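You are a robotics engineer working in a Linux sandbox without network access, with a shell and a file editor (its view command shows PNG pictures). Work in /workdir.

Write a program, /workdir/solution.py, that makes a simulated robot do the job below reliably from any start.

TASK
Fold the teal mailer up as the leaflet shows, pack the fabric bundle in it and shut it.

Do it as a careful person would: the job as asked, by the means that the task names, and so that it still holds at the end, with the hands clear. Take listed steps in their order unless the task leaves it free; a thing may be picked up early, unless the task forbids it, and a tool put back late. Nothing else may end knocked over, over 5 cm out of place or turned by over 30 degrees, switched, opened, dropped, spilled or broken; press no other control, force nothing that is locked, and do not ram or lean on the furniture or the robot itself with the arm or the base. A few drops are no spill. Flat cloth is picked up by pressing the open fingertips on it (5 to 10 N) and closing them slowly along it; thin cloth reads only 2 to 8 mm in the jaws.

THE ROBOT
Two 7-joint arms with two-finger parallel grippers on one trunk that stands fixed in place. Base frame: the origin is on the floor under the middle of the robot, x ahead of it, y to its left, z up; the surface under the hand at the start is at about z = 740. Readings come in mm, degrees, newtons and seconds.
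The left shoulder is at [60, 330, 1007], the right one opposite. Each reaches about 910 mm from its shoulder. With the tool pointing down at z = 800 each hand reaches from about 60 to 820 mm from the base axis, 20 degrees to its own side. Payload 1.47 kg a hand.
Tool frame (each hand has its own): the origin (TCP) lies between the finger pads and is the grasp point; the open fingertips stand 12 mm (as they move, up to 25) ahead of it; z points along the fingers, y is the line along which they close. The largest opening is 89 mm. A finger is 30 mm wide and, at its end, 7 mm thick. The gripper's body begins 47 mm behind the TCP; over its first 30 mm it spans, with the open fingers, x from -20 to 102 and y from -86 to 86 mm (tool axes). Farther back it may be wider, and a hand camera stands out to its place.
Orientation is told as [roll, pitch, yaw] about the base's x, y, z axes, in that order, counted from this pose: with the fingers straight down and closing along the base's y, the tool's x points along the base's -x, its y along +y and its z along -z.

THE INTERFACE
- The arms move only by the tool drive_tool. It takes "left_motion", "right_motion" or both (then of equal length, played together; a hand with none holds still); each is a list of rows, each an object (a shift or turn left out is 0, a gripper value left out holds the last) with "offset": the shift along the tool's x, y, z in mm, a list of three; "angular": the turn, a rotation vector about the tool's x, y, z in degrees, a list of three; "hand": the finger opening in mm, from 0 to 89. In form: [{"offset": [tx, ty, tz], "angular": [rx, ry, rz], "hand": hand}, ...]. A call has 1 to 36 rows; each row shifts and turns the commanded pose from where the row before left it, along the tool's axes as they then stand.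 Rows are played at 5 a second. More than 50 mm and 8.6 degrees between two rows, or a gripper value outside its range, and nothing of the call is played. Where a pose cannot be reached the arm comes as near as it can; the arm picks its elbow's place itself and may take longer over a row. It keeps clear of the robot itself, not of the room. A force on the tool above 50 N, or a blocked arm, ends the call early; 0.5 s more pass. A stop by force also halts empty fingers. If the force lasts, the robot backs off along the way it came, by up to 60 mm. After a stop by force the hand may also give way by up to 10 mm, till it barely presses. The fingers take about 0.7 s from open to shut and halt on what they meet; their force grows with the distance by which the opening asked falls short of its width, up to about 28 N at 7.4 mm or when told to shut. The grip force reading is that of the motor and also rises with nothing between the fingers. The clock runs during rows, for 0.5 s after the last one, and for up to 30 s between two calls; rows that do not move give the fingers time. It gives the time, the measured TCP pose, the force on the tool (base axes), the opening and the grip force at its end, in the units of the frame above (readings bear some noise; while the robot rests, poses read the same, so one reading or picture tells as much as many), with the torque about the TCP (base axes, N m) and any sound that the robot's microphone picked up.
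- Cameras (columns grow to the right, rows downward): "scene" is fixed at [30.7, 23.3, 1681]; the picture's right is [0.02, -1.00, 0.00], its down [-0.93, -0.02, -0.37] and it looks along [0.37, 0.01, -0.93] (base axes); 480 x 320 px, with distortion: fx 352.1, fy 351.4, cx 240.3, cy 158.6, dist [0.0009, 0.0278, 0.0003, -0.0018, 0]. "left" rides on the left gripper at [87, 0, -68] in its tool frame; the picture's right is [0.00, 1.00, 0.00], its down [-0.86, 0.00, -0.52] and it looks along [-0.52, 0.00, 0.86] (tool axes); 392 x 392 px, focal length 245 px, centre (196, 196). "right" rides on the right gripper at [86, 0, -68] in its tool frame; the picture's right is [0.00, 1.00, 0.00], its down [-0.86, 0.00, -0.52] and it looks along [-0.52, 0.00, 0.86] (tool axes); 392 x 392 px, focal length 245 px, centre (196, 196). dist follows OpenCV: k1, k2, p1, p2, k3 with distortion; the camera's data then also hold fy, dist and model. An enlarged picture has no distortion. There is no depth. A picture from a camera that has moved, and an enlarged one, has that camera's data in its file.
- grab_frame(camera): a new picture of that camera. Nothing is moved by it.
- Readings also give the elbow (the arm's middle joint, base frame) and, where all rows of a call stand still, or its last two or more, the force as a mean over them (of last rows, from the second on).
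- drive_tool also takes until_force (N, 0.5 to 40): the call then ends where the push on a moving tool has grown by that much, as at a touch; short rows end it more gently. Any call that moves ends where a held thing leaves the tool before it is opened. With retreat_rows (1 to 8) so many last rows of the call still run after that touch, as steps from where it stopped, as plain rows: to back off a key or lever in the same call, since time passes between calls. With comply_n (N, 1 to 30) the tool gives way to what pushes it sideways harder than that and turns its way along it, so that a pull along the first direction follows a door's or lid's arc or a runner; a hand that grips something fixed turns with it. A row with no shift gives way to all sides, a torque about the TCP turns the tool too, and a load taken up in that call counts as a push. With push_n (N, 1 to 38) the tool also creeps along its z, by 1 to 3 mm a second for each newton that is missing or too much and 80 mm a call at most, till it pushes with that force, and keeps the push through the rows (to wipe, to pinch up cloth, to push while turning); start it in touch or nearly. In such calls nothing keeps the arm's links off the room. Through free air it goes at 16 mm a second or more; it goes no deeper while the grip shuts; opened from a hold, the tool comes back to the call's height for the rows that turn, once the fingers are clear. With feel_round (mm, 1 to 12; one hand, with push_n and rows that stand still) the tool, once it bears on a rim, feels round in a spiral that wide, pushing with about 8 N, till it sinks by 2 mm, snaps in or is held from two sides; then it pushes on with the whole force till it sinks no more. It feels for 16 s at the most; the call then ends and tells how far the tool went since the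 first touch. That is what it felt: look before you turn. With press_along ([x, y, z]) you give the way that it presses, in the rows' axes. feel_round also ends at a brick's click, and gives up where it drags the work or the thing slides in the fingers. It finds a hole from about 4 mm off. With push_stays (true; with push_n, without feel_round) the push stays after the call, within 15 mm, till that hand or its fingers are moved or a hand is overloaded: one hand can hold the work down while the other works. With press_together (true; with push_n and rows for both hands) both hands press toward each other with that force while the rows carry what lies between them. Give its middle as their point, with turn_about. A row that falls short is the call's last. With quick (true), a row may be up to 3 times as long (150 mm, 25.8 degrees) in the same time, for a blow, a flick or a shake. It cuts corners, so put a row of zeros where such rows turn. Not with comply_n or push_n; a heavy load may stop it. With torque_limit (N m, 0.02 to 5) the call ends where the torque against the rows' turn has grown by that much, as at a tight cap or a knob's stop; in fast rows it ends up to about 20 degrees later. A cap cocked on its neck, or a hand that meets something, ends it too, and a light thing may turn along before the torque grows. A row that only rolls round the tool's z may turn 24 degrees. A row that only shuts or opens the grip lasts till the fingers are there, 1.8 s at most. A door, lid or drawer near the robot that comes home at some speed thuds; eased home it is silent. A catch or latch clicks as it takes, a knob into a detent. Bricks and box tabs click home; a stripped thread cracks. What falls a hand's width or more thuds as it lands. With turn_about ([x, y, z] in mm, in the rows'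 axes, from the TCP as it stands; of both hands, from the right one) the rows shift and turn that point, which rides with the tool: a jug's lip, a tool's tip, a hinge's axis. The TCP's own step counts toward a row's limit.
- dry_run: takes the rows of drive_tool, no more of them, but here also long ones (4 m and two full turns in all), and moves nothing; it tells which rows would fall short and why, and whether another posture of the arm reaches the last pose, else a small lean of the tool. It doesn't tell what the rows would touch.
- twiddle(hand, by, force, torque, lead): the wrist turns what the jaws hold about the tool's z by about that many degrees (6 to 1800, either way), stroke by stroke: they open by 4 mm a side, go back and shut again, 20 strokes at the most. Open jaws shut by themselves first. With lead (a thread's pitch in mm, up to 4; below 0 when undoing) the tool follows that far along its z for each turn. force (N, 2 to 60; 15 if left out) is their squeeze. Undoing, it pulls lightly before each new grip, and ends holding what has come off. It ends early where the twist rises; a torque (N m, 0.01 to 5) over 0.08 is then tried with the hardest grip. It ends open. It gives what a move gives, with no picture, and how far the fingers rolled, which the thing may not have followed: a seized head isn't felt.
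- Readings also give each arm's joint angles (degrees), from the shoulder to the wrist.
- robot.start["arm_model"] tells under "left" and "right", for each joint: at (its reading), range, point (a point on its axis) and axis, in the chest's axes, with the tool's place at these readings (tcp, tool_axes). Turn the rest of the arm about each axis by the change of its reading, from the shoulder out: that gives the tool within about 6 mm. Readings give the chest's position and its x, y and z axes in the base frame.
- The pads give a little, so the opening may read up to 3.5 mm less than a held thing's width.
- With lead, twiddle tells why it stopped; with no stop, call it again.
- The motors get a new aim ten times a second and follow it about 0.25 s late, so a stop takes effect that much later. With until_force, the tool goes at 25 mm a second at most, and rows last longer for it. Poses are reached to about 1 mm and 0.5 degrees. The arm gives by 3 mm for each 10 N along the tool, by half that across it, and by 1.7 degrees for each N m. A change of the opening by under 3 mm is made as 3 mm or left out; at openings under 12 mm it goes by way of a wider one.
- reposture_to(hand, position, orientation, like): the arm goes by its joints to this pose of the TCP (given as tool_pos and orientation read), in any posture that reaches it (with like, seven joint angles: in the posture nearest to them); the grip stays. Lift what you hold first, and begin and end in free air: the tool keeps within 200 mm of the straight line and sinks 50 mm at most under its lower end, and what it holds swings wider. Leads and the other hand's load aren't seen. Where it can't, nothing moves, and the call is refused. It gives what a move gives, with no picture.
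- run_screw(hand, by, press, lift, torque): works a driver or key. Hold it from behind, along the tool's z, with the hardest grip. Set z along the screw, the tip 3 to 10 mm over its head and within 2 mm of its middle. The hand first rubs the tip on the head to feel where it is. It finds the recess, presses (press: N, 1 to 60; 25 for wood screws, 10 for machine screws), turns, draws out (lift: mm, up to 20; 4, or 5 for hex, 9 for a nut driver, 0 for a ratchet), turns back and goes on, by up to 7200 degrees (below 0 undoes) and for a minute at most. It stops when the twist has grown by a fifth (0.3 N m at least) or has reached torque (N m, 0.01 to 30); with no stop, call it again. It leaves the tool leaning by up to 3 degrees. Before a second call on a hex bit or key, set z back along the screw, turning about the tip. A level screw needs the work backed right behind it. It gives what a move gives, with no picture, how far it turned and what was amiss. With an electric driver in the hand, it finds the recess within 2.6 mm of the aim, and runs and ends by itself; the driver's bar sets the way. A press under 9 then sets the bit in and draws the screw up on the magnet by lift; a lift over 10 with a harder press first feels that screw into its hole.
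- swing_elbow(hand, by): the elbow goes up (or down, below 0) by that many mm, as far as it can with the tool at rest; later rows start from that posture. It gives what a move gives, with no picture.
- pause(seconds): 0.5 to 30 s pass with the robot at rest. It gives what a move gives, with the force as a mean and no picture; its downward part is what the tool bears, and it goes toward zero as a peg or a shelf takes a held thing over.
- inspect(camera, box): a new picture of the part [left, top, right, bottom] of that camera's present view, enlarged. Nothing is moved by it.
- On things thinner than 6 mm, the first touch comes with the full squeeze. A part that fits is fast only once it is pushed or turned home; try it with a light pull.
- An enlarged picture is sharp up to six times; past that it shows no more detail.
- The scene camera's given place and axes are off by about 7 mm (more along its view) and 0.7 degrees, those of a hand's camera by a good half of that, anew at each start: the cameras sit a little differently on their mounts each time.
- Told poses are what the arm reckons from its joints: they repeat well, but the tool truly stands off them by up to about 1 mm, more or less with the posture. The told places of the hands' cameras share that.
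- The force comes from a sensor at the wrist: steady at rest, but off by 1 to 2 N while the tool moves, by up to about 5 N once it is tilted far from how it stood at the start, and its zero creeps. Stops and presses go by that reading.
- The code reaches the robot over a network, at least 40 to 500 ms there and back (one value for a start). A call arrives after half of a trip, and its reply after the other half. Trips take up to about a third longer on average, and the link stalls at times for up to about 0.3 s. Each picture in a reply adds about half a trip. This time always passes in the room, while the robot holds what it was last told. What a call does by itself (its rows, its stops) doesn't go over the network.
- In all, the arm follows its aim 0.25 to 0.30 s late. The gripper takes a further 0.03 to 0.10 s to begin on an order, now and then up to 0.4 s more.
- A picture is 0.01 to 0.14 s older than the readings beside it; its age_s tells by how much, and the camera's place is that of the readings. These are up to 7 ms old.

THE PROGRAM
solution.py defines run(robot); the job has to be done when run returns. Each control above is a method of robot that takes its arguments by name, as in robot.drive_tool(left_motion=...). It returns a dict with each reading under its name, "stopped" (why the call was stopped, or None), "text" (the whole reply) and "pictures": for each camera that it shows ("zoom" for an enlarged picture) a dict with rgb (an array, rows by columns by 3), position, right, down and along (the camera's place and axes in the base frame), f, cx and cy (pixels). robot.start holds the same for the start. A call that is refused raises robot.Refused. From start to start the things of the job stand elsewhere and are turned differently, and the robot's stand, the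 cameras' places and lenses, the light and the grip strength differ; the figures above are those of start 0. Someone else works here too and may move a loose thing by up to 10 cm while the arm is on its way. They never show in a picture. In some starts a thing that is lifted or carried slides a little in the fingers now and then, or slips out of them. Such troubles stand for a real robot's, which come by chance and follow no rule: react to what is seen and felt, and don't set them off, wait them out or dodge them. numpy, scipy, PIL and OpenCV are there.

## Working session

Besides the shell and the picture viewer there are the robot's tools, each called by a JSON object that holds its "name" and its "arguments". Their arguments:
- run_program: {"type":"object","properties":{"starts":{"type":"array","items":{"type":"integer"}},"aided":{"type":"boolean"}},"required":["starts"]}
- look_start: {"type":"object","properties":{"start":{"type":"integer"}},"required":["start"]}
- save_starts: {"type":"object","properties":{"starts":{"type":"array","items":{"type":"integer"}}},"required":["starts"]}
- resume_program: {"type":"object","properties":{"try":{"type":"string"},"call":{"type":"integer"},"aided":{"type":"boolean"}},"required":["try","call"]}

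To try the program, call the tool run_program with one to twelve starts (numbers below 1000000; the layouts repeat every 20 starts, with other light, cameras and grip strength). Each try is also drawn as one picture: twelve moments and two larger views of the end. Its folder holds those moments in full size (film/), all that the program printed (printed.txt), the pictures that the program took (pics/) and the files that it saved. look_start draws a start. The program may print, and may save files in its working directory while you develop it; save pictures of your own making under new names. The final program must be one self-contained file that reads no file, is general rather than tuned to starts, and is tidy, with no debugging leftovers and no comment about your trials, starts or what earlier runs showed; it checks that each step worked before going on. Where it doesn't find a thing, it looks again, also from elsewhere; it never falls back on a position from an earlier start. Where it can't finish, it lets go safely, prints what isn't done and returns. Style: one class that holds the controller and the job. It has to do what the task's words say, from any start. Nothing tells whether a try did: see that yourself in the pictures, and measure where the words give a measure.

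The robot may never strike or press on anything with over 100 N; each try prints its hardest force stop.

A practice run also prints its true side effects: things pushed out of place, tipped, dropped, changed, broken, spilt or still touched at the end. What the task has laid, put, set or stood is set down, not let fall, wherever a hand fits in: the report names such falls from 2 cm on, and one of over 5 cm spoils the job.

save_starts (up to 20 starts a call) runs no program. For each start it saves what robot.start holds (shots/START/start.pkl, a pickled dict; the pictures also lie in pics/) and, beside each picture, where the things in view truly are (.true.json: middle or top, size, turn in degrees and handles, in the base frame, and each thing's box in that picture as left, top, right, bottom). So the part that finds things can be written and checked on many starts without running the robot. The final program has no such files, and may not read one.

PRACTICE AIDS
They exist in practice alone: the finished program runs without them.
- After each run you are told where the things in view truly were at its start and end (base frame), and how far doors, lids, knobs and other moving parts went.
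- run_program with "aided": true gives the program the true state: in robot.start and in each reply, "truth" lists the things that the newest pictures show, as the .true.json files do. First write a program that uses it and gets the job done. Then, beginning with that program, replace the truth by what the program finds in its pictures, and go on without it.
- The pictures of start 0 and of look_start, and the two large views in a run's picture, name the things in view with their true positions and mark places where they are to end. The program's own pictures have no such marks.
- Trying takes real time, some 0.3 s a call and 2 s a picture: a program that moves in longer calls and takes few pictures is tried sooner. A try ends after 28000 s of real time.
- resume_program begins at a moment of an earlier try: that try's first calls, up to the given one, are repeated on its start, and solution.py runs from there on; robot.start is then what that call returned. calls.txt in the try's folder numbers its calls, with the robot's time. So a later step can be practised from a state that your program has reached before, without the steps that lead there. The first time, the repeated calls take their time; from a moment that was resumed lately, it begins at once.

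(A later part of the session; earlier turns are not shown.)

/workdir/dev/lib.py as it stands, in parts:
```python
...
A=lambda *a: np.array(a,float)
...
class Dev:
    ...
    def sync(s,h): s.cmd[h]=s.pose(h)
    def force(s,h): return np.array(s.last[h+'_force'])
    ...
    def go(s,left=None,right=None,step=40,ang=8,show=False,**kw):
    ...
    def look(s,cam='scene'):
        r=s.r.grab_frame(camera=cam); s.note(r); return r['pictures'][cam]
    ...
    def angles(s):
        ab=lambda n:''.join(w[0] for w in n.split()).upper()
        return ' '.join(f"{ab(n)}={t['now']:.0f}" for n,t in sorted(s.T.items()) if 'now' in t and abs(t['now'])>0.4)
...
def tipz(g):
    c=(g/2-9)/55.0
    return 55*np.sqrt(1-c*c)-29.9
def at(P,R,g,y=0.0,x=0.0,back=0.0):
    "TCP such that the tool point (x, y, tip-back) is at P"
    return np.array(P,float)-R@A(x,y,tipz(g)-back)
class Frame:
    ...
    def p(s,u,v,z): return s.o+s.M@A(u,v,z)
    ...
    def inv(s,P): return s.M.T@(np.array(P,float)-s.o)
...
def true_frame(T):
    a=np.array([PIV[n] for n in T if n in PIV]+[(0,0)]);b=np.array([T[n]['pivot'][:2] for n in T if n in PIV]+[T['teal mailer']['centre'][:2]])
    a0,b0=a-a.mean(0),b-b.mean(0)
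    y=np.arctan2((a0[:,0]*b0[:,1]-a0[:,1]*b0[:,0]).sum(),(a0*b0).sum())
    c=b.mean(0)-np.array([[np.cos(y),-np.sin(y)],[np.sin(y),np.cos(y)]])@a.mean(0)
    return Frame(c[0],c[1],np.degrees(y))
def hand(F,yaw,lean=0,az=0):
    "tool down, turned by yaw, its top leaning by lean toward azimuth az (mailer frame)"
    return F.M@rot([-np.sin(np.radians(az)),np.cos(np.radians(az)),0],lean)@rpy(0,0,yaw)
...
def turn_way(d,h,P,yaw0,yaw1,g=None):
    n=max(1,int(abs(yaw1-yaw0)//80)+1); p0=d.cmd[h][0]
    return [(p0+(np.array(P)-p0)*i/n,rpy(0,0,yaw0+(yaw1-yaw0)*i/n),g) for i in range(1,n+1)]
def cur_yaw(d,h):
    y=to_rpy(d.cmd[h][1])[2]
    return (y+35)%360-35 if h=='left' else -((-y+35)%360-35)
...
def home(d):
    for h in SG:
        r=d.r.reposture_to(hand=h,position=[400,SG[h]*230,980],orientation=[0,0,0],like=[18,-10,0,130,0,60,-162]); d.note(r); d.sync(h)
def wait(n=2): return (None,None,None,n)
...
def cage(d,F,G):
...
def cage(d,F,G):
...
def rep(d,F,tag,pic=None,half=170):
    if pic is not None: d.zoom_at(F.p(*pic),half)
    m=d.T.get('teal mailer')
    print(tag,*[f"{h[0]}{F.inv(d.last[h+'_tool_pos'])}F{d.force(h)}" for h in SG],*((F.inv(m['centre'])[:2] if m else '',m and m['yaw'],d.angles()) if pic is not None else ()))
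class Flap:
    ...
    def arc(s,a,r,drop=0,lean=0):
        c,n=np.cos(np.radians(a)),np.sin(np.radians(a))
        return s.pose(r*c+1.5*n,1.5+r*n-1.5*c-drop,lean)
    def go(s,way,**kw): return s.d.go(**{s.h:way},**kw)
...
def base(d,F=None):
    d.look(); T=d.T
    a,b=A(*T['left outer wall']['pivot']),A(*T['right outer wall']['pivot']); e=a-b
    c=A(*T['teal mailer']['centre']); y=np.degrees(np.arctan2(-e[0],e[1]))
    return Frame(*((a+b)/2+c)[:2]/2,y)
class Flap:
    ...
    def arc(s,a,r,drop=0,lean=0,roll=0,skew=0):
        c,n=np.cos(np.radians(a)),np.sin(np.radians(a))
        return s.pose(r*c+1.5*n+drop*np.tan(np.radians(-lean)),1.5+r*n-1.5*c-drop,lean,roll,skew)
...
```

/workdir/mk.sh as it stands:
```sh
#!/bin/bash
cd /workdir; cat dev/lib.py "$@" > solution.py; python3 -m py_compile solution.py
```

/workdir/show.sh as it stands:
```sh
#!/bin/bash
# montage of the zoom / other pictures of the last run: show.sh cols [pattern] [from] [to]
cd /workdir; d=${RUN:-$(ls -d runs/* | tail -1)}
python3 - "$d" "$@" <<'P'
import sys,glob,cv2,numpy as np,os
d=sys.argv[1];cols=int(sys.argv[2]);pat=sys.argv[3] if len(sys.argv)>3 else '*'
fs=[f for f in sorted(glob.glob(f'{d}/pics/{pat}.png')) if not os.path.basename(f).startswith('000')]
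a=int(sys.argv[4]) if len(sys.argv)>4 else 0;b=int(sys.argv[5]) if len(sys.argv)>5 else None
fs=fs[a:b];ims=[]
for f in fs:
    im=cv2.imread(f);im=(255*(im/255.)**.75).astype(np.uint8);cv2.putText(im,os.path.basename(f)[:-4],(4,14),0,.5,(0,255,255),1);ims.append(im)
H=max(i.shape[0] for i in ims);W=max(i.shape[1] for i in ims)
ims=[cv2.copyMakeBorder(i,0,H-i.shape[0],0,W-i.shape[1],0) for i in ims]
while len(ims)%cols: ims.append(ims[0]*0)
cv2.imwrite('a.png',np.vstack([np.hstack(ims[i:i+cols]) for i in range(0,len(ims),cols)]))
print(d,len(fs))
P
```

```bash
cd /workdir
cat >> dev/lib.py <<'E'
import os
def variant(): return int(os.getcwd().split('start')[-1])//20
def unit(az,el=0):
    a,e=np.radians(az),np.radians(el); return A(np.cos(a)*np.cos(e),np.sin(a)*np.cos(e),np.sin(e))
def fingers(g,which=(-1,1),top=45):
    "points on the fingers, tool frame"
    return np.array([(x,k*(g/2+t*(6+.42*s)),tipz(g)-s) for k in which for x in np.linspace(-15,15,16) for t in (0,1) for s in np.arange(0,top,1.5)])
class Hinge:
    "flap of length L on a hinge through P (box frame): out = its way when flat, inn = the way it folds"
    def __init__(s,F,P,out,inn,L): s.F=F; s.P=F.p(*P); s.out=F.M@A(*out); s.inn=F.M@A(*inn); s.L=L
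    def axes(s,a):
        c,n=np.cos(np.radians(a)),np.sin(np.radians(a)); return c*s.out+n*s.inn, n*s.out-c*s.inn
    def lay(s,a,r,R,g,ref=(0,0),gap=0,which=(-1,1)):
        "pose with the fingers against the outer face, tip point ref at radius r"
        e,n=s.axes(a); q=(fingers(g,which)-A(*ref,tipz(g)))@R.T
        m=q@e+r<=s.L
        return at(s.P+e*r+n*(1.5+gap-(q[m]@n).min()),R,g,x=ref[0],y=ref[1]),R,g
    def pt(s,a,r,off=1.5):
        e,n=s.axes(a); return s.P+e*r+n*off
def push_to(d,h,way,n,k,tol=.15,tries=5):
    "step along way till the hand pushes with n"
    way=np.array(way,float)
    for i in range(tries):
        f=-d.force(h)@way
        if abs(f-n)<max(1,tol*n): break
        d.go(**{h:[(d.cmd[h][0]+way*np.clip((n-f)/k,-4,4),None,None,2),wait(1)]})
class Hold:
    def __init__(s,d,F,h,u,v,yaw,lean,az,g):
        s.__dict__.update(locals()); s.R=hand(F,yaw,lean,az); s.x=(15 if abs((yaw-az)%360-180)<90 else -15) if lean else 0; s.z=s.R[:,2]
    def pose(s,z,deep=0): return at(s.F.p(s.u,s.v,z),s.R,s.g,x=s.x)+s.z*deep,s.R,s.g
    def way(s,n,z0=25): return [s.pose(z0),s.pose(4)+(4,),s.pose(3,n/2.6)+(3,)]
    def firm(s,n):
        for i in range(4):
            f=s.d.force(s.h)[2]
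            if f>.87*n: break
            s.d.go(**{s.h:[(s.d.cmd[s.h][0]+s.z*min(4,(n-f)/2.4),None,None,2),wait(1)]})
    def down(s,n,z0=25): s.d.go(**{s.h:s.way(n,z0)+[wait(1)]}); s.firm(n); return s
    def off(s,z=25): return [(s.pose(3)[0],None,min(89,s.g+8),3),(s.pose(z)[0],None,None,2)]
    def free(s,z=25): s.d.go(**{s.h:s.off(z)})
E
cat > dev/e13.py <<'E'
def run(robot):
    d=Dev(robot); F=true_frame(d.T); home(d)
    front(d,F); F=base(d,F); back(d,F)
def front(d,F):
    V=variant(); g=60; U=F.M[:,0]; see=(0,0,30)
    H=Hold(d,F,'left',78,0,180,30,0,60); R=hand(F,180,2,0); P=lambda u,z,R=R: (at(F.p(u,0,z),R,g,x=15),R,g)
    d.go(left=turn_way(d,'left',F.p(110,80,130),0,F.yaw+180,60)+[H.pose(40)],right=turn_way(d,'right',F.p(-130,-100,130),0,F.yaw-180,g)+[P(-108,25)])
    d.sync('left'); d.sync('right'); H.down(20)
    d.go(right=[P(-108,4)+(3,),P(-108,0)+(2,),wait(1)]); push_to(d,'right',(0,0,-1),2.5,3)
    z=d.cmd['right'][0][2]-P(0,0)[0][2]; n=(9,12,7)[V%3]
    d.go(right=[P(-101,z+.5)+(2,),P(-101+n/1.5,z+1.5)+(3,),wait(1)]); rep(d,F,'edge'); push_to(d,'right',U,n,1.4); rep(d,F,'edge')
    r=54-F.inv(d.cmd['right'][0]+R@A(15,0,tipz(g)))[0]; print('r',r,'z',z)
    B=Hinge(F,(54,0,1.5),(-1,0,0),(0,0,1),155); arc=lambda a,r: (at(B.pt(a,r,1.5-z),R,g,x=15),R,g)
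    d.go(right=[arc(a,r) for a in np.arange(1.5,16,1.5)]+[wait(1)]); rep(d,F,'15',see)
    d.go(right=[arc(a,r) for a in np.arange(17,34,2)]+[wait(1)]); rep(d,F,'33',see)
    d.go(right=[arc(a,r) for a in np.arange(30,19,-3)]+[arc(17,r+3),arc(14,r+6),arc(13,r+9),arc(13,162),wait(1)]); rep(d,F,'rest',see)
    R=hand(F,180,30,180); W=Hinge(F,(-54,0,1.5),(-1,0,0),(0,0,1),47)
    d.go(right=[P(-112,25,R),P(-104,17.5,R),P(-89,17.5,R)+(3,),wait(1)]); rep(d,F,'prop',see)
    H2=Hold(d,F,'left',0,0,180,30,0,60)
    d.go(left=H.off(25)+[H2.pose(25)]); rep(d,F,'hop',see)
    d.go(left=[H2.pose(15),H2.pose(3)+(4,),H2.pose(3,7)+(3,),wait(1)],right=[wait(1),P(-82,19,R)+(4,),P(-79,21,R)+(3,),wait(1)]); rep(d,F,'down',see); H2.firm(18)
    L=lambda a,r: W.lay(a,r,R,g,ref=(15,0))
    d.go(right=[L(a,33) for a in range(54,91,6)]+[wait(1)]); rep(d,F,'90',see)
    d.go(right=[L(a,33) for a in range(80,39,-10)]); H3=Hold(d,F,'left',35,0,180,30,0,60); d.go(left=H2.off(10)); H3.down(18,10); rep(d,F,'hop',see)
    d.go(right=[L(a,np.interp(a,(110,150),(35,62))) for a in range(48,151,6)]+[wait(1)]); rep(d,F,'150',see)
    d.go(right=[L(a,62) for a in range(155,176,5)]+[wait(1)]); rep(d,F,'175',see)
    d.go(right=[L(a,np.interp(a,(110,150),(35,62))) for a in range(165,74,-10)]+[P(-80,70,R)]); rep(d,F,'free',see)
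    H3.free(90)
def back(d,F):
    g=50; see=(60,0,70); C=Hinge(F,(54,30,1.5),(1,0,0),(0,0,1),194)
    H=Hold(d,F,'left',0,182,270,25,90,78)
    d.go(left=turn_way(d,'left',F.p(0,200,130),F.yaw+180,F.yaw+270,78),right=turn_way(d,'right',F.p(100,-200,150),F.yaw-180,F.yaw,g)); d.sync('left'); H.down(16)
    L=lambda a,r,lean: C.lay(a,r,hand(F,0,lean,0),g,ref=(15,0))
    R=hand(F,0,20,0); P=lambda u,z: (at(F.p(u,30,z),R,g,x=15),R,g)
    d.go(right=[P(256,90),P(254,14)+(4,),P(236,14)+(3,),wait(1)]); rep(d,F,'seat',see,230)
    d.go(right=[(at(C.pt(a,190)-hand(F,0,20,0)[:,2]*-22,R,g,x=15),R,g) for a in range(16,71,4)]+[wait(1)]); rep(d,F,'70',see,230)
    d.go(right=[L(a,np.interp(a,(75,150),(165,100)),np.interp(a,(75,120),(20,0))) for a in range(75,151,5)]+[wait(1)]); rep(d,F,'150',see,230)
    d.go(right=[L(a,np.interp(a,(150,158),(100,75)),0) for a in range(152,165,3)]+[wait(1)]); rep(d,F,'164',see,230)
    d.go(right=[L(a,np.interp(a,(75,150,158),(165,100,75)),np.interp(a,(75,120),(20,0))) for a in range(158,69,-8)]+[P(110,220)]); rep(d,F,'free',see,230)
    H.free(100); d.look(); print(d.angles())
E
./mk.sh dev/e13.py
```

```text
(no output)
```

{"name": "run_program", "arguments": {"starts": [15,35], "aided": true}}

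```text
start 15: the program ran to its end; ended at 115 s after 56 calls; force stops 0; side effects: none; picture: runs/025_start15/film.png
truly, at the start (base frame, mm): teal mailer middle [398.0, 80.0, 741.0], turned -92.0 degrees; fabric bundle middle [529.0, -235.0, 755.0], turned 160.0 degrees; teal mailer inside top [402.0, 80.0, 743.0], turned -92.0 degrees; teal mailer left outer wall middle [402.0, 207.0, 741.0], turned to 0.0 degrees (shut 90.0, open 0.0); teal mailer left back ear middle [478.0, 201.0, 741.0], turned to 0.0 degrees (shut 90.0, open 0.0); teal mailer left wall top middle [403.0, 234.0, 741.0], turned to 0.0 degrees (shut 90.0, open 0.0); teal mailer left inner wall middle [403.0, 260.0, 741.0], turned to 0.0 degrees (shut 90.0, open 0.0); teal mailer left front ear middle [325.0, 206.0, 741.0], turned to -0.0 degrees (shut 90.0, open 0.0); teal mailer back wall middle [475.0, 78.0, 741.0], turned to -0.0 degrees (shut 90.0, open 0.0); teal mailer right inner wall middle [392.0, -100.0, 741.0], turned to 0.0 degrees (shut 90.0, open 0.0); teal mailer left lid wing middle [556.0, 184.0, 741.0], turned to 0.0 degrees (shut 90.0, open 0.0); teal mailer right wall top middle [393.0, -74.0, 741.0], turned to 0.0 degrees (shut 90.0, open 0.0); teal mailer front wall middle [320.0, 83.0, 741.0], turned to 0.0 degrees (shut 90.0, open 0.0); teal mailer right back ear middle [470.0, -45.0, 741.0], turned to 0.0 degrees (shut 90.0, open 0.0); teal mailer right outer wall middle [394.0, -47.0, 741.0], turned to 0.0 degrees (shut 90.0, open 0.0); teal mailer lid middle [551.0, 75.0, 741.0], turned to -0.0 degrees (shut 90.0, open 0.0)
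truly, at the end (base frame, mm): teal mailer middle [511.0, 1.0, 751.0], turned -79.0 degrees; fabric bundle middle [529.0, -235.0, 755.0], turned 160.0 degrees; teal mailer inside top [515.0, 1.0, 752.0], turned -79.0 degrees; teal mailer left inner wall middle [478.0, 178.0, 748.0], turned to 0.1 degrees (shut 90.0, open 0.0); teal mailer left wall top middle [482.0, 152.0, 748.0], turned to 0.3 degrees (shut 90.0, open 0.0); teal mailer left front ear middle [426.0, 109.0, 776.0], turned to -25.3 degrees (shut 90.0, open 0.0); teal mailer left outer wall middle [487.0, 125.0, 748.0], turned to 1.5 degrees (shut 90.0, open 0.0); teal mailer left back ear middle [562.0, 135.0, 743.0], turned to 1.2 degrees (shut 90.0, open 0.0); teal mailer left lid wing middle [642.0, 136.0, 750.0], turned to 0.2 degrees (shut 90.0, open 0.0); teal mailer front wall middle [459.0, -8.0, 781.0], turned to 85.1 degrees (shut 90.0, open 0.0); teal mailer right front ear middle [471.0, -129.0, 784.0], turned to -25.3 degrees (shut 90.0, open 0.0); teal mailer back wall middle [587.0, 15.0, 747.0], turned to 11.1 degrees (shut 90.0, open 0.0); teal mailer right outer wall middle [534.0, -124.0, 757.0], turned to 3.5 degrees (shut 90.0, open 0.0); teal mailer lid middle [661.0, 29.0, 753.0], turned to 1.1 degrees (shut 90.0, open 0.0); teal mailer right wall top middle [539.0, -150.0, 759.0], turned to 2.4 degrees (shut 90.0, open 0.0); teal mailer right back ear middle [608.0, -106.0, 751.0], turned to 0.1 degrees (shut 90.0, open 0.0)
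truly, parts that move: teal mailer left outer wall turns from 90 (shut) to 0 (open) degrees: 0 at the start, 0 to 1.7 on the way, 1.5 at the end; teal mailer left back ear turns from 90 (shut) to 0 (open) degrees: 0 at the start, 0 to 1.2 on the way, 1.2 at the end; teal mailer left wall top turns from 90 (shut) to 0 (open) degrees: 0 at the start, 0 to 0.3 on the way, 0.3 at the end; teal mailer left inner wall turns from 90 (shut) to 0 (open) degrees: 0 at the start, 0 to 0.1 on the way, 0.1 at the end; teal mailer left front ear turns from 90 (shut) to 0 (open) degrees: -0 at the start, -49.1 to -0 on the way, -25.3 at the end; teal mailer back wall turns from 90 (shut) to 0 (open) degrees: -0 at the start, -0 to 29 on the way, 11.1 at the end; teal mailer right inner wall turns from 90 (shut) to 0 (open) degrees: 0 at the start, 0 to 2 on the way, 2 at the end; teal mailer left lid wing turns from 90 (shut) to 0 (open) degrees: 0 at the start, 0 to 0.2 on the way, 0.2 at the end
 -0.1 28.1]F[ 1.9  1.7 18.1] r[-110.4   -1.2   57.3]F[-8.8  0.2  0. ] [2.2 0.1] -92.0 BW=12 FW=3 LOW=1 ROW=1
33 l[75.6 -0.2 28.2]F[ 2.5  1.8 18.1] r[-92.7  -1.1 101. ]F[-9.9 -1.6  3.3] [ 8.2 -0.7] -92.0 BW=29 FW=5 LOW=1 ROW=1
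rest l[75.5 -0.1 28.1]F[ 2.3  1.7 18.2] r[-118.3   -1.4   57.2]F[ 0.1 -0.1  0. ] [2.2 0.1] -92.0 BW=10 FW=1 LOW=2 ROW=2
prop l[75.5 -0.1 28.1]F[ 2.2  1.6 18. ] r[-113.4   -0.9   28.4]F[-3.1  0.3 -0.3] [ 2.2 -0.9] -92.0 BW=11 FW=1 LOW=2 ROW=2
hop l[-3.3  1.1 50.5]F[-0.1  0.2  0.2] r[-111.6   -0.5   28.6]F[-0.1  0.  -0.2] [ 4.2 -0.8] -92.0 BW=11 FW=1 LOW=1 ROW=1
down l[-0.5 -0.2 29.5]F[ 3.1  0.6 14.2] r[-103.3   -1.9   28.9]F[-3.   0.8 -5.7] [ 8.3 -1.7] -92.0 BW=10 FW=32 LOW=1 ROW=1
90 l[-0.8 -0.1 27.9]F[ 3.8  1.6 18.2] r[-82.1  -0.5  45.8]F[-7.  -2.1  0.8] [ 8.3 -1.7] -92.0 BW=10 FW=72 LOW=1 ROW=1
STOP stopped in row 9 (left hand): the held thing left the tool; the commanded pose is now the measured one
hop l[31.3 -1.1 27.5]F[-0.6  1.8 19.2] r[-106.2   -0.7   28.7]F[ 0.4  0.  -0.3] [ 8.3 -1.7] -92.0 BW=10 FW=36 LOW=1 ROW=1
150 l[31.8 -1.2 27.6]F[ 2.4  0.8 16.6] r[-28.3   1.   47. ]F[-7.5  0.   3.5] [ 9.3 -2.7] -91.0 BW=10 FW=140 LFE=-10 RFE=-10
175 l[31.9 -1.2 27.6]F[ 2.5  0.9 16.2] r[-22.    2.   39.9]F[-11.4  -5.7  16.1] [ 9.3 -2.7] -91.0 BW=10 FW=152 LFE=-49 RFE=-49
STOP stopped in row 5 (right hand): the held thing left the tool; the commanded pose is now the measured one
free l[32.5 -1.2 28.8]F[0.3 0.  2.7] r[-50.4  -0.7  51.1]F[-1.2 -0.1  0.7] [10.3 -2.7] -91.0 BW=10 FW=116 LFE=-25 RFE=-25
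!! right hand out of reach, approached as far as the arm can: row 5 (row 5: the arm is stretched; short by 5.0 mm and 0.0 degrees)
seat l[  3.1 172.6  21.2]F[-1.7  3.2 14.6] r[208.7 -60.2 122.2]F[ 0.1 -0.5  0.2] [ 85.1 -72.8] -79.0 BW=11 FW=85 LBE=1 LFE=-25 LOW=2 L=1 ROW=4
70 l[  3.1 172.6  21.2]F[-1.5  3.2 14.6] r[ 73.1 -59.9 247.6]F[-0.6 -0.1  0. ] [ 85.1 -72.8] -79.0 BW=11 FW=85 LBE=1 LFE=-25 LOW=2 L=1 RFE=-25 ROW=4 RWT=2
150 l[  3.1 172.6  21.2]F[-1.5  3.3 14.7] r[-69.5 -60.  130.4]F[-0.5  0.1 -0.2] [ 85.1 -72.8] -79.0 BW=11 FW=85 LBE=1 LFE=-25 LOW=2 RFE=-25 RIW=2 ROW=4 RWT=2
164 l[  3.1 172.5  21.2]F[-1.4  3.2 14.5] r[-51.7 -60.4 103.6]F[-0.3  0.  -0.3] [ 85.1 -72.8] -79.0 BW=11 FW=85 LBE=1 LFE=-25 LOW=2 RFE=-25 RIW=2 ROW=4 RWT=2
free l[  3.1 172.5  21.2]F[-1.3  3.2 14.5] r[ 56.1 -60.  309.6]F[-0.3 -0.1  0.2] [ 85.1 -72.8] -79.0 BW=11 FW=85 LBE=1 LFE=-25 LOW=2 L=1 RFE=-25 ROW=4 RWT=2
BW=11 FW=85 LBE=1 LFE=-25 LOW=2 L=1 RFE=-25 ROW=4 RWT=2

start 35: the program ran to its end; ended at 99 s after 57 calls; force stops 0; side effects: none; picture: runs/025_start35/film.png
truly, at the start (base frame, mm): teal mailer middle [398.0, 80.0, 741.0], turned -92.0 degrees; fabric bundle middle [529.0, -235.0, 755.0], turned 160.0 degrees; teal mailer inside top [402.0, 80.0, 743.0], turned -92.0 degrees; teal mailer right inner wall middle [392.0, -100.0, 741.0], turned to 0.0 degrees (shut 90.0, open 0.0); teal mailer right wall top middle [393.0, -74.0, 741.0], turned to 0.0 degrees (shut 90.0, open 0.0); teal mailer right outer wall middle [394.0, -47.0, 741.0], turned to 0.0 degrees (shut 90.0, open 0.0); teal mailer right back ear middle [470.0, -45.0, 741.0], turned to 0.0 degrees (shut 90.0, open 0.0); teal mailer right front ear middle [318.0, -41.0, 741.0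], turned to -0.0 degrees (shut 90.0, open 0.0); teal mailer right lid wing middle [549.0, -34.0, 741.0], turned to 0.0 degrees (shut 90.0, open 0.0); teal mailer left outer wall middle [402.0, 207.0, 741.0], turned to 0.0 degrees (shut 90.0, open 0.0); teal mailer left wall top middle [403.0, 234.0, 741.0], turned to 0.0 degrees (shut 90.0, open 0.0); teal mailer left inner wall middle [403.0, 260.0, 741.0], turned to 0.0 degrees (shut 90.0, open 0.0); teal mailer left back ear middle [478.0, 201.0, 741.0], turned to 0.0 degrees (shut 90.0, open 0.0); teal mailer left front ear middle [325.0, 206.0, 741.0], turned to -0.0 degrees (shut 90.0, open 0.0); teal mailer left lid wing middle [556.0, 184.0, 741.0], turned to 0.0 degrees (shut 90.0, open 0.0); teal mailer back wall middle [475.0, 78.0, 741.0], turned to -0.0 degrees (shut 90.0, open 0.0)
truly, at the end (base frame, mm): teal mailer middle [510.0, -4.0, 752.0], turned -80.0 degrees; fabric bundle middle [529.0, -235.0, 755.0], turned 160.0 degrees; teal mailer inside top [514.0, -3.0, 753.0], turned -80.0 degrees; teal mailer left inner wall middle [478.0, 173.0, 748.0], turned to 0.3 degrees (shut 90.0, open 0.0); teal mailer left wall top middle [483.0, 148.0, 747.0], turned to 0.5 degrees (shut 90.0, open 0.0); teal mailer left front ear middle [427.0, 106.0, 775.0], turned to -18.5 degrees (shut 90.0, open 0.0); teal mailer left outer wall middle [487.0, 121.0, 748.0], turned to 1.8 degrees (shut 90.0, open 0.0); teal mailer left back ear middle [563.0, 130.0, 743.0], turned to 1.4 degrees (shut 90.0, open 0.0); teal mailer left lid wing middle [643.0, 130.0, 749.0], turned to 0.1 degrees (shut 90.0, open 0.0); teal mailer front wall middle [456.0, -12.0, 781.0], turned to 81.6 degrees (shut 90.0, open 0.0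); teal mailer right front ear middle [470.0, -134.0, 784.0], turned to -18.5 degrees (shut 90.0, open 0.0); teal mailer back wall middle [586.0, 10.0, 747.0], turned to 9.7 degrees (shut 90.0, open 0.0); teal mailer right outer wall middle [532.0, -129.0, 758.0], turned to 3.0 degrees (shut 90.0, open 0.0); teal mailer lid middle [660.0, 23.0, 753.0], turned to 0.8 degrees (shut 90.0, open 0.0); teal mailer right wall top middle [537.0, -155.0, 761.0], turned to 2.4 degrees (shut 90.0, open 0.0); teal mailer right back ear middle [606.0, -112.0, 752.0], turned to 0.1 degrees (shut 90.0, open 0.0)
truly, parts that move: teal mailer right inner wall turns from 90 (shut) to 0 (open) degrees: 0 at the start, 0 to 2.1 on the way, 2.1 at the end; teal mailer right wall top turns from 90 (shut) to 0 (open) degrees: 0 at the start, 0 to 2.4 on the way, 2.4 at the end; teal mailer right outer wall turns from 90 (shut) to 0 (open) degrees: 0 at the start, 0 to 3 on the way, 3 at the end; teal mailer right back ear turns from 90 (shut) to 0 (open) degrees: 0 at the start, 0 to 0.1 on the way, 0.1 at the end; teal mailer right front ear turns from 90 (shut) to 0 (open) degrees: -0 at the start, -37.9 to -0 on the way, -18.5 at the end; teal mailer right lid wing turns from 90 (shut) to 0 (open) degrees: 0 at the start, 0 to 0.1 on the way, 0.1 at the end; teal mailer left outer wall turns from 90 (shut) to 0 (open) degrees: 0 at the start, 0 to 1.8 on the way, 1.8 at the end; teal mailer left wall top turns from 90 (shut) to 0 (open) degrees: 0 at the start, 0 to 0.5 on the way, 0.5 at the end
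4   21.4]F[-11.8  -1.9   4.2]
r 145.48489159651962 z -1.3000000000000682
15 l[76.6 -0.4 27.3]F[ 4.1  0.6 17.3] r[-109.3   -0.7   56.5]F[-10.1  -1.    0.4] [3.3 0.1] -92.0 BW=12 FW=3 LOW=1 ROW=1
33 l[76.9 -0.4 27.4]F[ 5.9  1.2 16.7] r[-92.2  -0.1  99.8]F[-12.4  -2.8   4.5] [9.3 0.3] -92.0 BW=28 FW=5 LOW=1 ROW=1
rest l[76.7 -0.4 27.3]F[ 5.6  0.9 17. ] r[-119.    -0.2   57.1]F[0. 0. 0.] [3.3 0.1] -92.0 BW=9 FW=1 LOW=2 ROW=2
prop l[76.7 -0.5 27.3]F[ 5.5  1.  16.9] r[-115.7    0.7   28.2]F[-4.1  0.1  0.5] [2.3 0.1] -92.0 BW=9 FW=1 LOW=2 ROW=2
hop l[-3.   0.8 50.2]F[ 0.4 -0.1  0. ] r[-113.2    0.5   28.3]F[-0.2  0.   0.2] [ 6.3 -0.8] -92.0 BW=9 FW=1 LOW=1 ROW=1
down l[-0.5 -0.8 29.3]F[ 3.3  0.3 13.7] r[-105.2   -0.6   29.2]F[-4.2 -0.6 -4.4] [10.4 -1.6] -92.0 BW=9 FW=27 LOW=1 ROW=1
90 l[-0.8 -0.5 27.3]F[ 4.9  1.  16.3] r[-83.1   0.9  46.4]F[-7.1 -1.9  0.9] [ 9.4 -1.7] -92.0 BW=9 FW=69 LOW=1 ROW=1
hop l[30.9 -0.6 27.3]F[ 0.6  2.2 16. ] r[-107.3    0.1   29. ]F[ 0.1 -0.3  0.2] [ 8.4 -1.7] -92.0 BW=9 FW=33 LOW=1 ROW=1
150 l[31.6 -0.6 27.3]F[ 1.7  0.6 15.8] r[-29.1   1.9  46.9]F[-6.8 -0.1  3.6] [ 9.4 -1.7] -91.0 BW=9 FW=138 LFE=-7 RFE=-7
175 l[32.  -0.7 27.4]F[ 1.8  0.6 15.5] r[-22.9   2.9  39.7]F[-10.   -4.2  14.8] [ 9.4 -1.7] -91.0 BW=9 FW=150 LFE=-38 RFE=-38
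STOP stopped in row 5 (right hand): the held thing left the tool; the commanded pose is now the measured one
free l[32.1 -0.6 28.2]F[0.1 0.3 2.8] r[-49.2   0.2  51. ]F[-1.   0.1  1. ] [10.4 -1.6] -92.0 BW=9 FW=118 LFE=-19 RFE=-19
!! right hand out of reach, approached as far as the arm can: row 5 (row 5: the arm is stretched; short by 8.0 mm and 1.0 degrees)
seat l[  1.6 172.7  21. ]F[-3.1  1.9 14.5] r[206.8 -62.4 123.5]F[-0.2  0.3  0.4] [ 81.3 -77.9] -80.0 BW=10 FW=82 LBE=1 LFE=-18 LOW=2 LWT=0 L=1 ROW=3 TF=1
70 l[  1.6 172.7  21. ]F[-3.3  2.3 14.5] r[ 70.9 -62.1 247.9]F[-0.4  0.4  0. ] [ 81.3 -77.9] -80.0 BW=10 FW=82 LBE=1 LFE=-18 LOW=2 LWT=0 L=1 RFE=-18 ROW=3 RWT=2
150 l[  1.6 172.7  21. ]F[-3.4  2.1 14.6] r[-71.7 -62.3 129.8]F[-0.2  0.   0.2] [ 81.3 -77.9] -80.0 BW=10 FW=82 LBE=1 LFE=-18 LOW=2 LWT=0 RFE=-18 RIW=2 ROW=3 RWT=2
164 l[  1.6 172.7  21. ]F[-3.4  2.2 14.8] r[-53.6 -61.8 102. ]F[-0.3  0.2  0.3] [ 81.3 -77.9] -80.0 BW=10 FW=82 LBE=1 LFE=-18 LOW=2 LWT=0 RFE=-18 RIW=2 ROW=3 RWT=2
free l[  1.7 172.7  21. ]F[-3.4  1.8 14.8] r[ 52.9 -61.6 309. ]F[-0.5  0.2 -0.1] [ 81.3 -77.9] -80.0 BW=10 FW=82 LBE=1 LFE=-18 LOW=2 LWT=0 L=1 RFE=-18 ROW=3 RWT=2
BW=10 FW=82 LBE=1 LFE=-18 LOW=2 LWT=0 L=1 RFE=-18 ROW=3 RWT=2
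```

```bash
cd /workdir && RUN=runs/025_start15 ./show.sh 3 '*zoom' 3 12; sed -n 18,32p runs/025_start15/log.txt
```

```text
runs/025_start15 9
18 t54.4 l  [ 7.  -0.3  8.4] F[ 3.6  1.7 18.4] g61.2 r* [ 0.6 -0.8 -0.2] F[ 0.2 -0.1 -0.2] g60.0 
19 t56.3 l* [-0.7  0.9 -1. ] F[ 0.  -0.3 -0.1] g68.0 r  [ 0.6 -0.7 -0.1] F[ 0.2  0.  -0.3] g60.0 
20 t60.0 l* [ 2.8 -0.6  6.3] F[-0.1 -0.3  3.1] g59.6 r  [ 0.6 -0.7 -0.1] F[ 0.5  0.1 -0.2] g60.0 
21 t61.5 l* [ 1.9 -0.1  3.1] F[0.1 0.4 8.6] g60.0 r  [ 0.6 -0.7 -0.1] F[ 0.3  0.  -0.3] g60.0 
22 t63.1 l* [ 3.6 -0.5  5.7] F[ 0.5  1.9 14.2] g61.2 r  [ 0.5 -0.7 -0.1] F[ 0.4  0.1 -0.2] g60.0 
23 t64.6 l* [ 4.2 -0.7  6.8] F[-0.6  1.8 19.2] g61.6 r  [ 0.4 -0.7  0. ] F[ 0.4  0.  -0.3] g60.0 
24 t70.2 l  [ 4.6 -0.8  6.9] F[ 2.4  0.8 16.6] g61.6 r* [-3.8  1.2  2.6] F[-7.5  0.   3.5] g60.4 
25 t73.0 l  [ 4.7 -0.8  6.9] F[ 2.5  0.9 16.2] g61.6 r* [-5.   2.2  8.2] F[-11.4  -5.7  16.1] g62.0 
26 t76.0 l  [ 5.3 -0.8  8.1] F[0.3 0.  2.7] g59.6 r* [ 53.   -2.3 -29.5] F[-1.2 -0.1  0.7] g58.9 
27 t78.9 l* [4.5 0.2 7.3] F[ 0.1  0.1 -0.2] g67.7 r  [ 0.3  0.  -0.5] F[-0.1  0.  -0.3] g58.9 
28 t85.5 l* [ 2.9 -0.6  6.8] F[ 0.2  0.1 -0.1] g77.5 r* [ 1.   0.5 -0.7] F[-0.3  0.1  0.3] g50.0 
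29 t88.9 l* [1.5 0.9 2.6] F[-1.1  3.1  7.2] g78.4 r  [ 0.9  0.1 -0.9] F[-0.4 -0.2 -0.5] g50.0 
30 t91.1 l* [3.2 1.5 6.2] F[-1.3  3.2 14.3] g77.2 r  [ 0.8  0.1 -0.8] F[-0.2 -0.1 -0.3] g50.0 
31 t93.6 l  [3.1 1.4 6.1] F[-1.7  3.2 14.6] g77.5 r* [-51.7 -88.8  92. ] F[ 0.1 -0.5  0.2] g50.0 
32 t98.3 l  [3.1 1.4 6.1] F[-1.5  3.2 14.6] g77.5 r* [-70.4 -87.9  74.9] F[-0.6 -0.1  0. ] g50.0 
```

View /workdir/a.png

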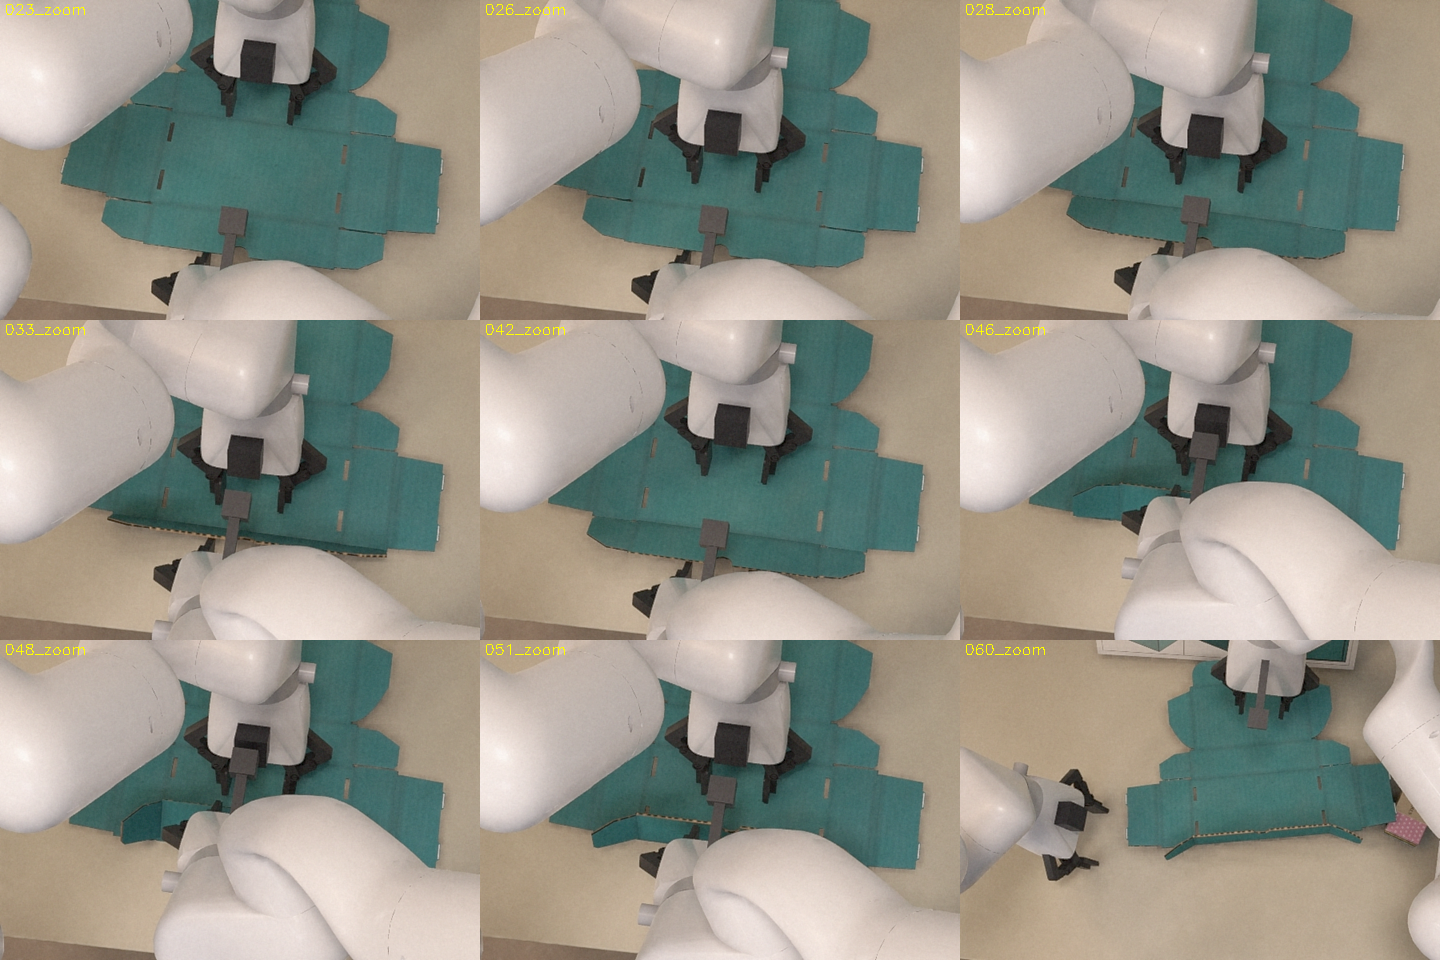

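```bash
cd /workdir
cat > dev/s1.py <<'E'
def front(d,F):
    g=89; U=F.M[:,0]; see=(0,0,30)
    H=Hold(d,F,'left',78,0,180,25,0,89); R=hand(F,180,2,0); P=lambda u,z,R=R: (at(F.p(u,0,z),R,g,x=15),R,g)
    d.go(left=turn_way(d,'left',F.p(110,80,130),cur_yaw(d,'left'),F.yaw+180,89)+[H.pose(40)],right=turn_way(d,'right',F.p(-130,-100,130),cur_yaw(d,'right'),F.yaw-180,g)+[P(-108,25)])
    d.sync('left'); d.sync('right'); H.down(20)
    d.go(right=[P(-108,4)+(3,),P(-108,0)+(2,),wait(1)]); push_to(d,'right',(0,0,-1),2.5,3)
    z=d.cmd['right'][0][2]-P(0,0)[0][2]; n=9
    d.go(right=[P(-101,z+.5)+(2,),P(-101+n/1.5,z+1.5)+(3,),wait(1)]); push_to(d,'right',U,n,1.4); rep(d,F,'edge')
    r=54-F.inv(d.cmd['right'][0]+R@A(15,0,tipz(g)))[0]; print('r',r,'z',z)
    B=Hinge(F,(54,0,1.5),(-1,0,0),(0,0,1),155); arc=lambda a,r: (at(B.pt(a,r,1.5-z),R,g,x=15),R,g)
    d.go(right=[arc(a,r) for a in list(np.arange(1.5,16,1.5))+list(np.arange(17,36,2))]+[wait(1)]); rep(d,F,'35')
    d.go(right=[arc(a,r) for a in np.arange(32,19,-3)]+[arc(17,r+3),arc(14,r+6),arc(13,r+9),arc(13,162),wait(1)])
    R=hand(F,180,30,180); W=Hinge(F,(-54,0,1.5),(-1,0,0),(0,0,1),47)
    d.go(right=[P(-112,25,R),P(-104,17.5,R),P(-90,17.5,R)+(3,),wait(1)]); rep(d,F,'prop',see)
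    H2=Hold(d,F,'left',0,0,180,25,0,89)
    d.go(left=H.off(25)+[H2.pose(25)])
    d.go(left=[H2.pose(15),H2.pose(3)+(4,),H2.pose(3,7)+(3,),wait(1)],right=[wait(3),P(-84,19,R)+(3,),P(-80,21,R)+(3,),wait(1)]); rep(d,F,'down',see); H2.firm(18)
    L=lambda a,r: W.lay(a,r,R,g,ref=(15,0))
    d.go(right=[L(a,33) for a in list(range(54,97,6))+list(range(85,34,-10))])
    d.go(left=H2.off(10)); F=base(d); W=Hinge(F,(-54,0,1.5),(-1,0,0),(0,0,1),47)
    H3=Hold(d,F,'left',35,0,180,25,0,89);  H3.down(18,10); rep(d,F,'hop',see)
    d.go(right=[L(a,np.interp(a,(110,150),(35,62))) for a in range(42,151,6)]+[wait(1)]); rep(d,F,'150',see)
    d.go(right=[L(a,62) for a in range(155,176,5)]+[wait(1)]); rep(d,F,'175',see)
    d.go(right=[L(a,np.interp(a,(110,150),(35,62))) for a in range(165,74,-10)]+[P(-80,70,R)]); rep(d,F,'free',see)
    H3.free(90)
def back(d,F):
    g=89; see=(60,0,70); C=Hinge(F,(54,20,1.5),(1,0,0),(0,0,1),194)
    H=Hold(d,F,'left',0,182,270,25,90,89)
    d.go(left=turn_way(d,'left',F.p(0,200,130),F.yaw+180,F.yaw+270,89),right=[(F.p(-90,-60,150),hand(F,180))]+turn_way(d,'right',F.p(100,-150,150),F.yaw-180,F.yaw,g)[-3:]); d.sync('left'); H.down(16)
    L=lambda a,r,lean: C.lay(a,r,hand(F,0,lean,0),g,ref=(15,0))
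    R=hand(F,0,20,0); P=lambda u,z: (at(F.p(u,20,z),R,g,x=15),R,g)
    d.go(right=[P(256,90),P(254,14)+(4,),P(236,14)+(3,),wait(1)]); rep(d,F,'seat',see,230)
    d.go(right=[(at(C.pt(a,190)+R[:,2]*22,R,g,x=15),R,g) for a in range(16,71,4)]+[wait(1)]); rep(d,F,'70',see,230)
    d.go(right=[L(a,np.interp(a,(75,150),(165,100)),np.interp(a,(75,120),(20,0))) for a in range(75,151,5)]+[wait(1)]); rep(d,F,'150',see,230)
    d.go(right=[L(a,np.interp(a,(150,158),(100,75)),0) for a in range(152,165,3)]+[wait(1)]); rep(d,F,'164',see,230)
    d.go(right=[L(a,np.interp(a,(75,150,158),(165,100,75)),np.interp(a,(75,120),(20,0))) for a in range(158,69,-8)]+[P(130,230)]); rep(d,F,'free',see,230)
    H.free(100); d.look(); print(d.angles())
E
python3 - <<'E'
s=open('/workdir/dev/s1.py').read()
s=s.replace("right=[(F.p(-90,-60,150),hand(F,180))]+turn_way(d,'right',F.p(100,-150,150),F.yaw-180,F.yaw,g)[-3:])","right=[(F.p(-90,-60,150),hand(F,180))]+[(F.p(-90+i*60,-150,150),hand(F,180+60*i)) for i in (1,2,3)])")
open('/workdir/dev/s1.py','w').write(s)
E
cat > dev/m.py <<'E'
def run(robot):
    d=Dev(robot); F=true_frame(d.T); home(d)
    F=cage(d,F,Frame(320,20,0))
    front(d,F); F=base(d,F); back(d,F)
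E
./mk.sh dev/s1.py dev/m.py
```

```text
(no output)
```

{"name": "run_program", "arguments": {"starts": [15], "aided": true}}

```text
start 15: the program ran to its end; ended at 119 s after 53 calls; force stops 1, the hardest at 50 N; side effects: none; picture: runs/026_start15/film.png
truly, at the start (base frame, mm): teal mailer middle [398.0, 80.0, 741.0], turned -92.0 degrees; fabric bundle middle [529.0, -235.0, 755.0], turned 160.0 degrees; teal mailer inside top [402.0, 80.0, 743.0], turned -92.0 degrees; teal mailer left outer wall middle [402.0, 207.0, 741.0], turned to 0.0 degrees (shut 90.0, open 0.0); teal mailer left back ear middle [478.0, 201.0, 741.0], turned to 0.0 degrees (shut 90.0, open 0.0); teal mailer left wall top middle [403.0, 234.0, 741.0], turned to 0.0 degrees (shut 90.0, open 0.0); teal mailer left inner wall middle [403.0, 260.0, 741.0], turned to 0.0 degrees (shut 90.0, open 0.0); teal mailer left front ear middle [325.0, 206.0, 741.0], turned to -0.0 degrees (shut 90.0, open 0.0); teal mailer back wall middle [475.0, 78.0, 741.0], turned to -0.0 degrees (shut 90.0, open 0.0); teal mailer right inner wall middle [392.0, -100.0, 741.0], turned to 0.0 degrees (shut 90.0, open 0.0); teal mailer left lid wing middle [556.0, 184.0, 741.0], turned to 0.0 degrees (shut 90.0, open 0.0); teal mailer right wall top middle [393.0, -74.0, 741.0], turned to 0.0 degrees (shut 90.0, open 0.0); teal mailer front wall middle [320.0, 83.0, 741.0], turned to 0.0 degrees (shut 90.0, open 0.0); teal mailer right back ear middle [470.0, -45.0, 741.0], turned to 0.0 degrees (shut 90.0, open 0.0); teal mailer right outer wall middle [394.0, -47.0, 741.0], turned to 0.0 degrees (shut 90.0, open 0.0); teal mailer lid middle [551.0, 75.0, 741.0], turned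 to -0.0 degrees (shut 90.0, open 0.0)
truly, at the end (base frame, mm): teal mailer middle [346.0, 21.0, 751.0], turned -92.0 degrees; fabric bundle middle [529.0, -235.0, 755.0], turned 160.0 degrees; teal mailer inside top [350.0, 20.0, 752.0], turned -92.0 degrees; teal mailer left inner wall middle [351.0, 201.0, 751.0], turned to 0.2 degrees (shut 90.0, open 0.0); teal mailer left front ear middle [292.0, 145.0, 782.0], turned to -11.5 degrees (shut 90.0, open 0.0); teal mailer left wall top middle [350.0, 174.0, 751.0], turned to -0.2 degrees (shut 90.0, open 0.0); teal mailer left outer wall middle [349.0, 148.0, 751.0], turned to 0.0 degrees (shut 90.0, open 0.0); teal mailer left back ear middle [425.0, 141.0, 742.0], turned to 0.1 degrees (shut 90.0, open 0.0); teal mailer front wall middle [293.0, 22.0, 783.0], turned to 81.7 degrees (shut 90.0, open 0.0); teal mailer left lid wing middle [503.0, 125.0, 742.0], turned to 0.2 degrees (shut 90.0, open 0.0); teal mailer back wall middle [423.0, 18.0, 742.0], turned to 9.8 degrees (shut 90.0, open 0.0); teal mailer lid middle [498.0, 16.0, 742.0], turned to -0.3 degrees (shut 90.0, open 0.0); teal mailer tuck flap middle [571.0, 14.0, 742.0], turned to -0.0 degrees (shut 90.0, open 0.0); teal mailer right front ear middle [285.0, -100.0, 782.0], turned to -11.5 degrees (shut 90.0, open 0.0); teal mailer right outer wall middle [342.0, -106.0, 751.0], turned to 0.3 degrees (shut 90.0, open 0.0); teal mailer right back ear middle [417.0, -105.0, 742.0], turned to 0.2 degrees (shut 90.0, open 0.0)
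truly, parts that move: teal mailer left outer wall turns from 90 (shut) to 0 (open) degrees: 0 at the start, -0.1 to 1.7 on the way, 0 at the end; teal mailer left back ear turns from 90 (shut) to 0 (open) degrees: 0 at the start, 0 to 0.1 on the way, 0.1 at the end; teal mailer left wall top turns from 90 (shut) to 0 (open) degrees: 0 at the start, -0.2 to 0 on the way, -0.2 at the end; teal mailer left inner wall turns from 90 (shut) to 0 (open) degrees: 0 at the start, 0 to 0.3 on the way, 0.2 at the end; teal mailer left front ear turns from 90 (shut) to 0 (open) degrees: -0 at the start, -28.5 to -0 on the way, -11.5 at the end; teal mailer back wall turns from 90 (shut) to 0 (open) degrees: -0 at the start, -0 to 31.9 on the way, 9.8 at the end; teal mailer right inner wall turns from 90 (shut) to 0 (open) degrees: 0 at the start, 0 to 0.1 on the way, 0.1 at the end; teal mailer left lid wing turns from 90 (shut) to 0 (open) degrees: 0 at the start, 0 to 0.2 on the way, 0.2 at the end
cage {'left': np.float64(-2.3999999999999773), 'right': np.float64(-3.2000000000000455)} (array([0.3, 2. , 2.4]), array([3.7, 3.3, 7.7])) (array([-0.4, -0.2,  1.8]), array([1.8, 0.2, 2.7]))
caged [8.8 3.  0. ] -2.0
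edge l[70.5 -1.1 20. ]F[ 1.8  2.5 18.2] r[-114.9   -0.6    9.4]F[-9.8 -0.2  0. ]
r 149.0 z -4.2000000000000455
35 l[71.2 -1.1 20.1]F[ 3.1  2.3 17.8] r[-88.6  -0.4  95.4]F[-8.1 -2.6  2.8]
prop l[71.1 -1.1 19.9]F[ 2.8  2.3 17.8] r[-108.7    0.    21.4]F[-0.7  0.5 -0.5] [ 2.2 -0.9] -92.0 BW=11 FW=1 LOW=2 L=0 ROW=2
down l[-6.1 -1.4 20. ]F[ 3.3  1.1 13.9] r[-100.5   -0.7   23. ]F[-3.5 -1.7 -4.5] [ 5.3 -1.8] -92.0 BW=11 FW=38 LOW=1 L=0 ROW=1
hop l[26.8 -0.9 20.1]F[-0.3  2.4 15.7] r[-108.5    3.1   17.6]F[-0.1 -0.1 -0.6] [0. 0.] -92.0 BW=11 FW=37 LOW=1 ROW=1
STOP stopped in row 20 (left hand): the force on the tool passed its limit at 50 N (the readings are from after the stop); the commanded pose is now the measured one
150 l[27.6 -1.  20.7]F[0.7 0.6 1.3] r[-28.9   1.2  43.5]F[0.3 0.2 3.7] [8.  0.2] -92.0 BW=11 FW=132 LFE=-1 LOW=0 RFE=-1
175 l[30.4  0.3 20.6]F[ 6.7  0.4 -1.4] r[-18.4   2.7  33.6]F[-14.5  -4.4  24.3] [11.   0.3] -92.0 BW=10 FW=147 LFE=-28 LOW=1 RFE=-28
free l[27.7 -1.1 20.6]F[ 0.  -0.4  1.1] r[-101.2   -0.6   71. ]F[-0.2 -0.1 -0.8] [11.   0.3] -92.0 BW=10 FW=82 LFE=-12 LOW=1 RFE=-12
!! right hand out of reach, approached as far as the arm can: row 7 (row 7: the arm is stretched; short by 20.0 mm and 2.0 degrees)
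seat l[  2.2 172.2  19.6]F[-2.9  5.3 16.3] r[258.2   7.9  93.7]F[-0.6 -0.1  0.3] [0. 0.] -92.0 BW=10 FW=82 LFE=-12
70 l[  2.2 172.2  19.6]F[-2.8  4.8 16.3] r[138.7   7.6 235.2]F[-0.2  0.2  0.3] [0. 0.] -92.0 BW=10 FW=82 LFE=-12
150 l[  2.3 172.1  19.6]F[-2.5  4.3 16.1] r[-13.6   6.8 134.7]F[-0.2  0.1  0.1] [0. 0.] -92.0 BW=10 FW=82 LFE=-12 RFE=-12
164 l[  2.3 172.   19.6]F[-2.5  4.5 16. ] r[  0.6   7.  105.5]F[-0.2  0.2 -0.4] [0. 0.] -92.0 BW=10 FW=82 LFE=-12 RFE=-12
free l[  2.2 172.2  19.6]F[-2.9  4.5 16.8] r[148.4   7.8 308.8]F[-0.2  1.  -0.6] [0. 0.] -92.0 BW=10 FW=82 LFE=-12 RFE=-12
BW=10 FW=82 LFE=-12 RFE=-12
```

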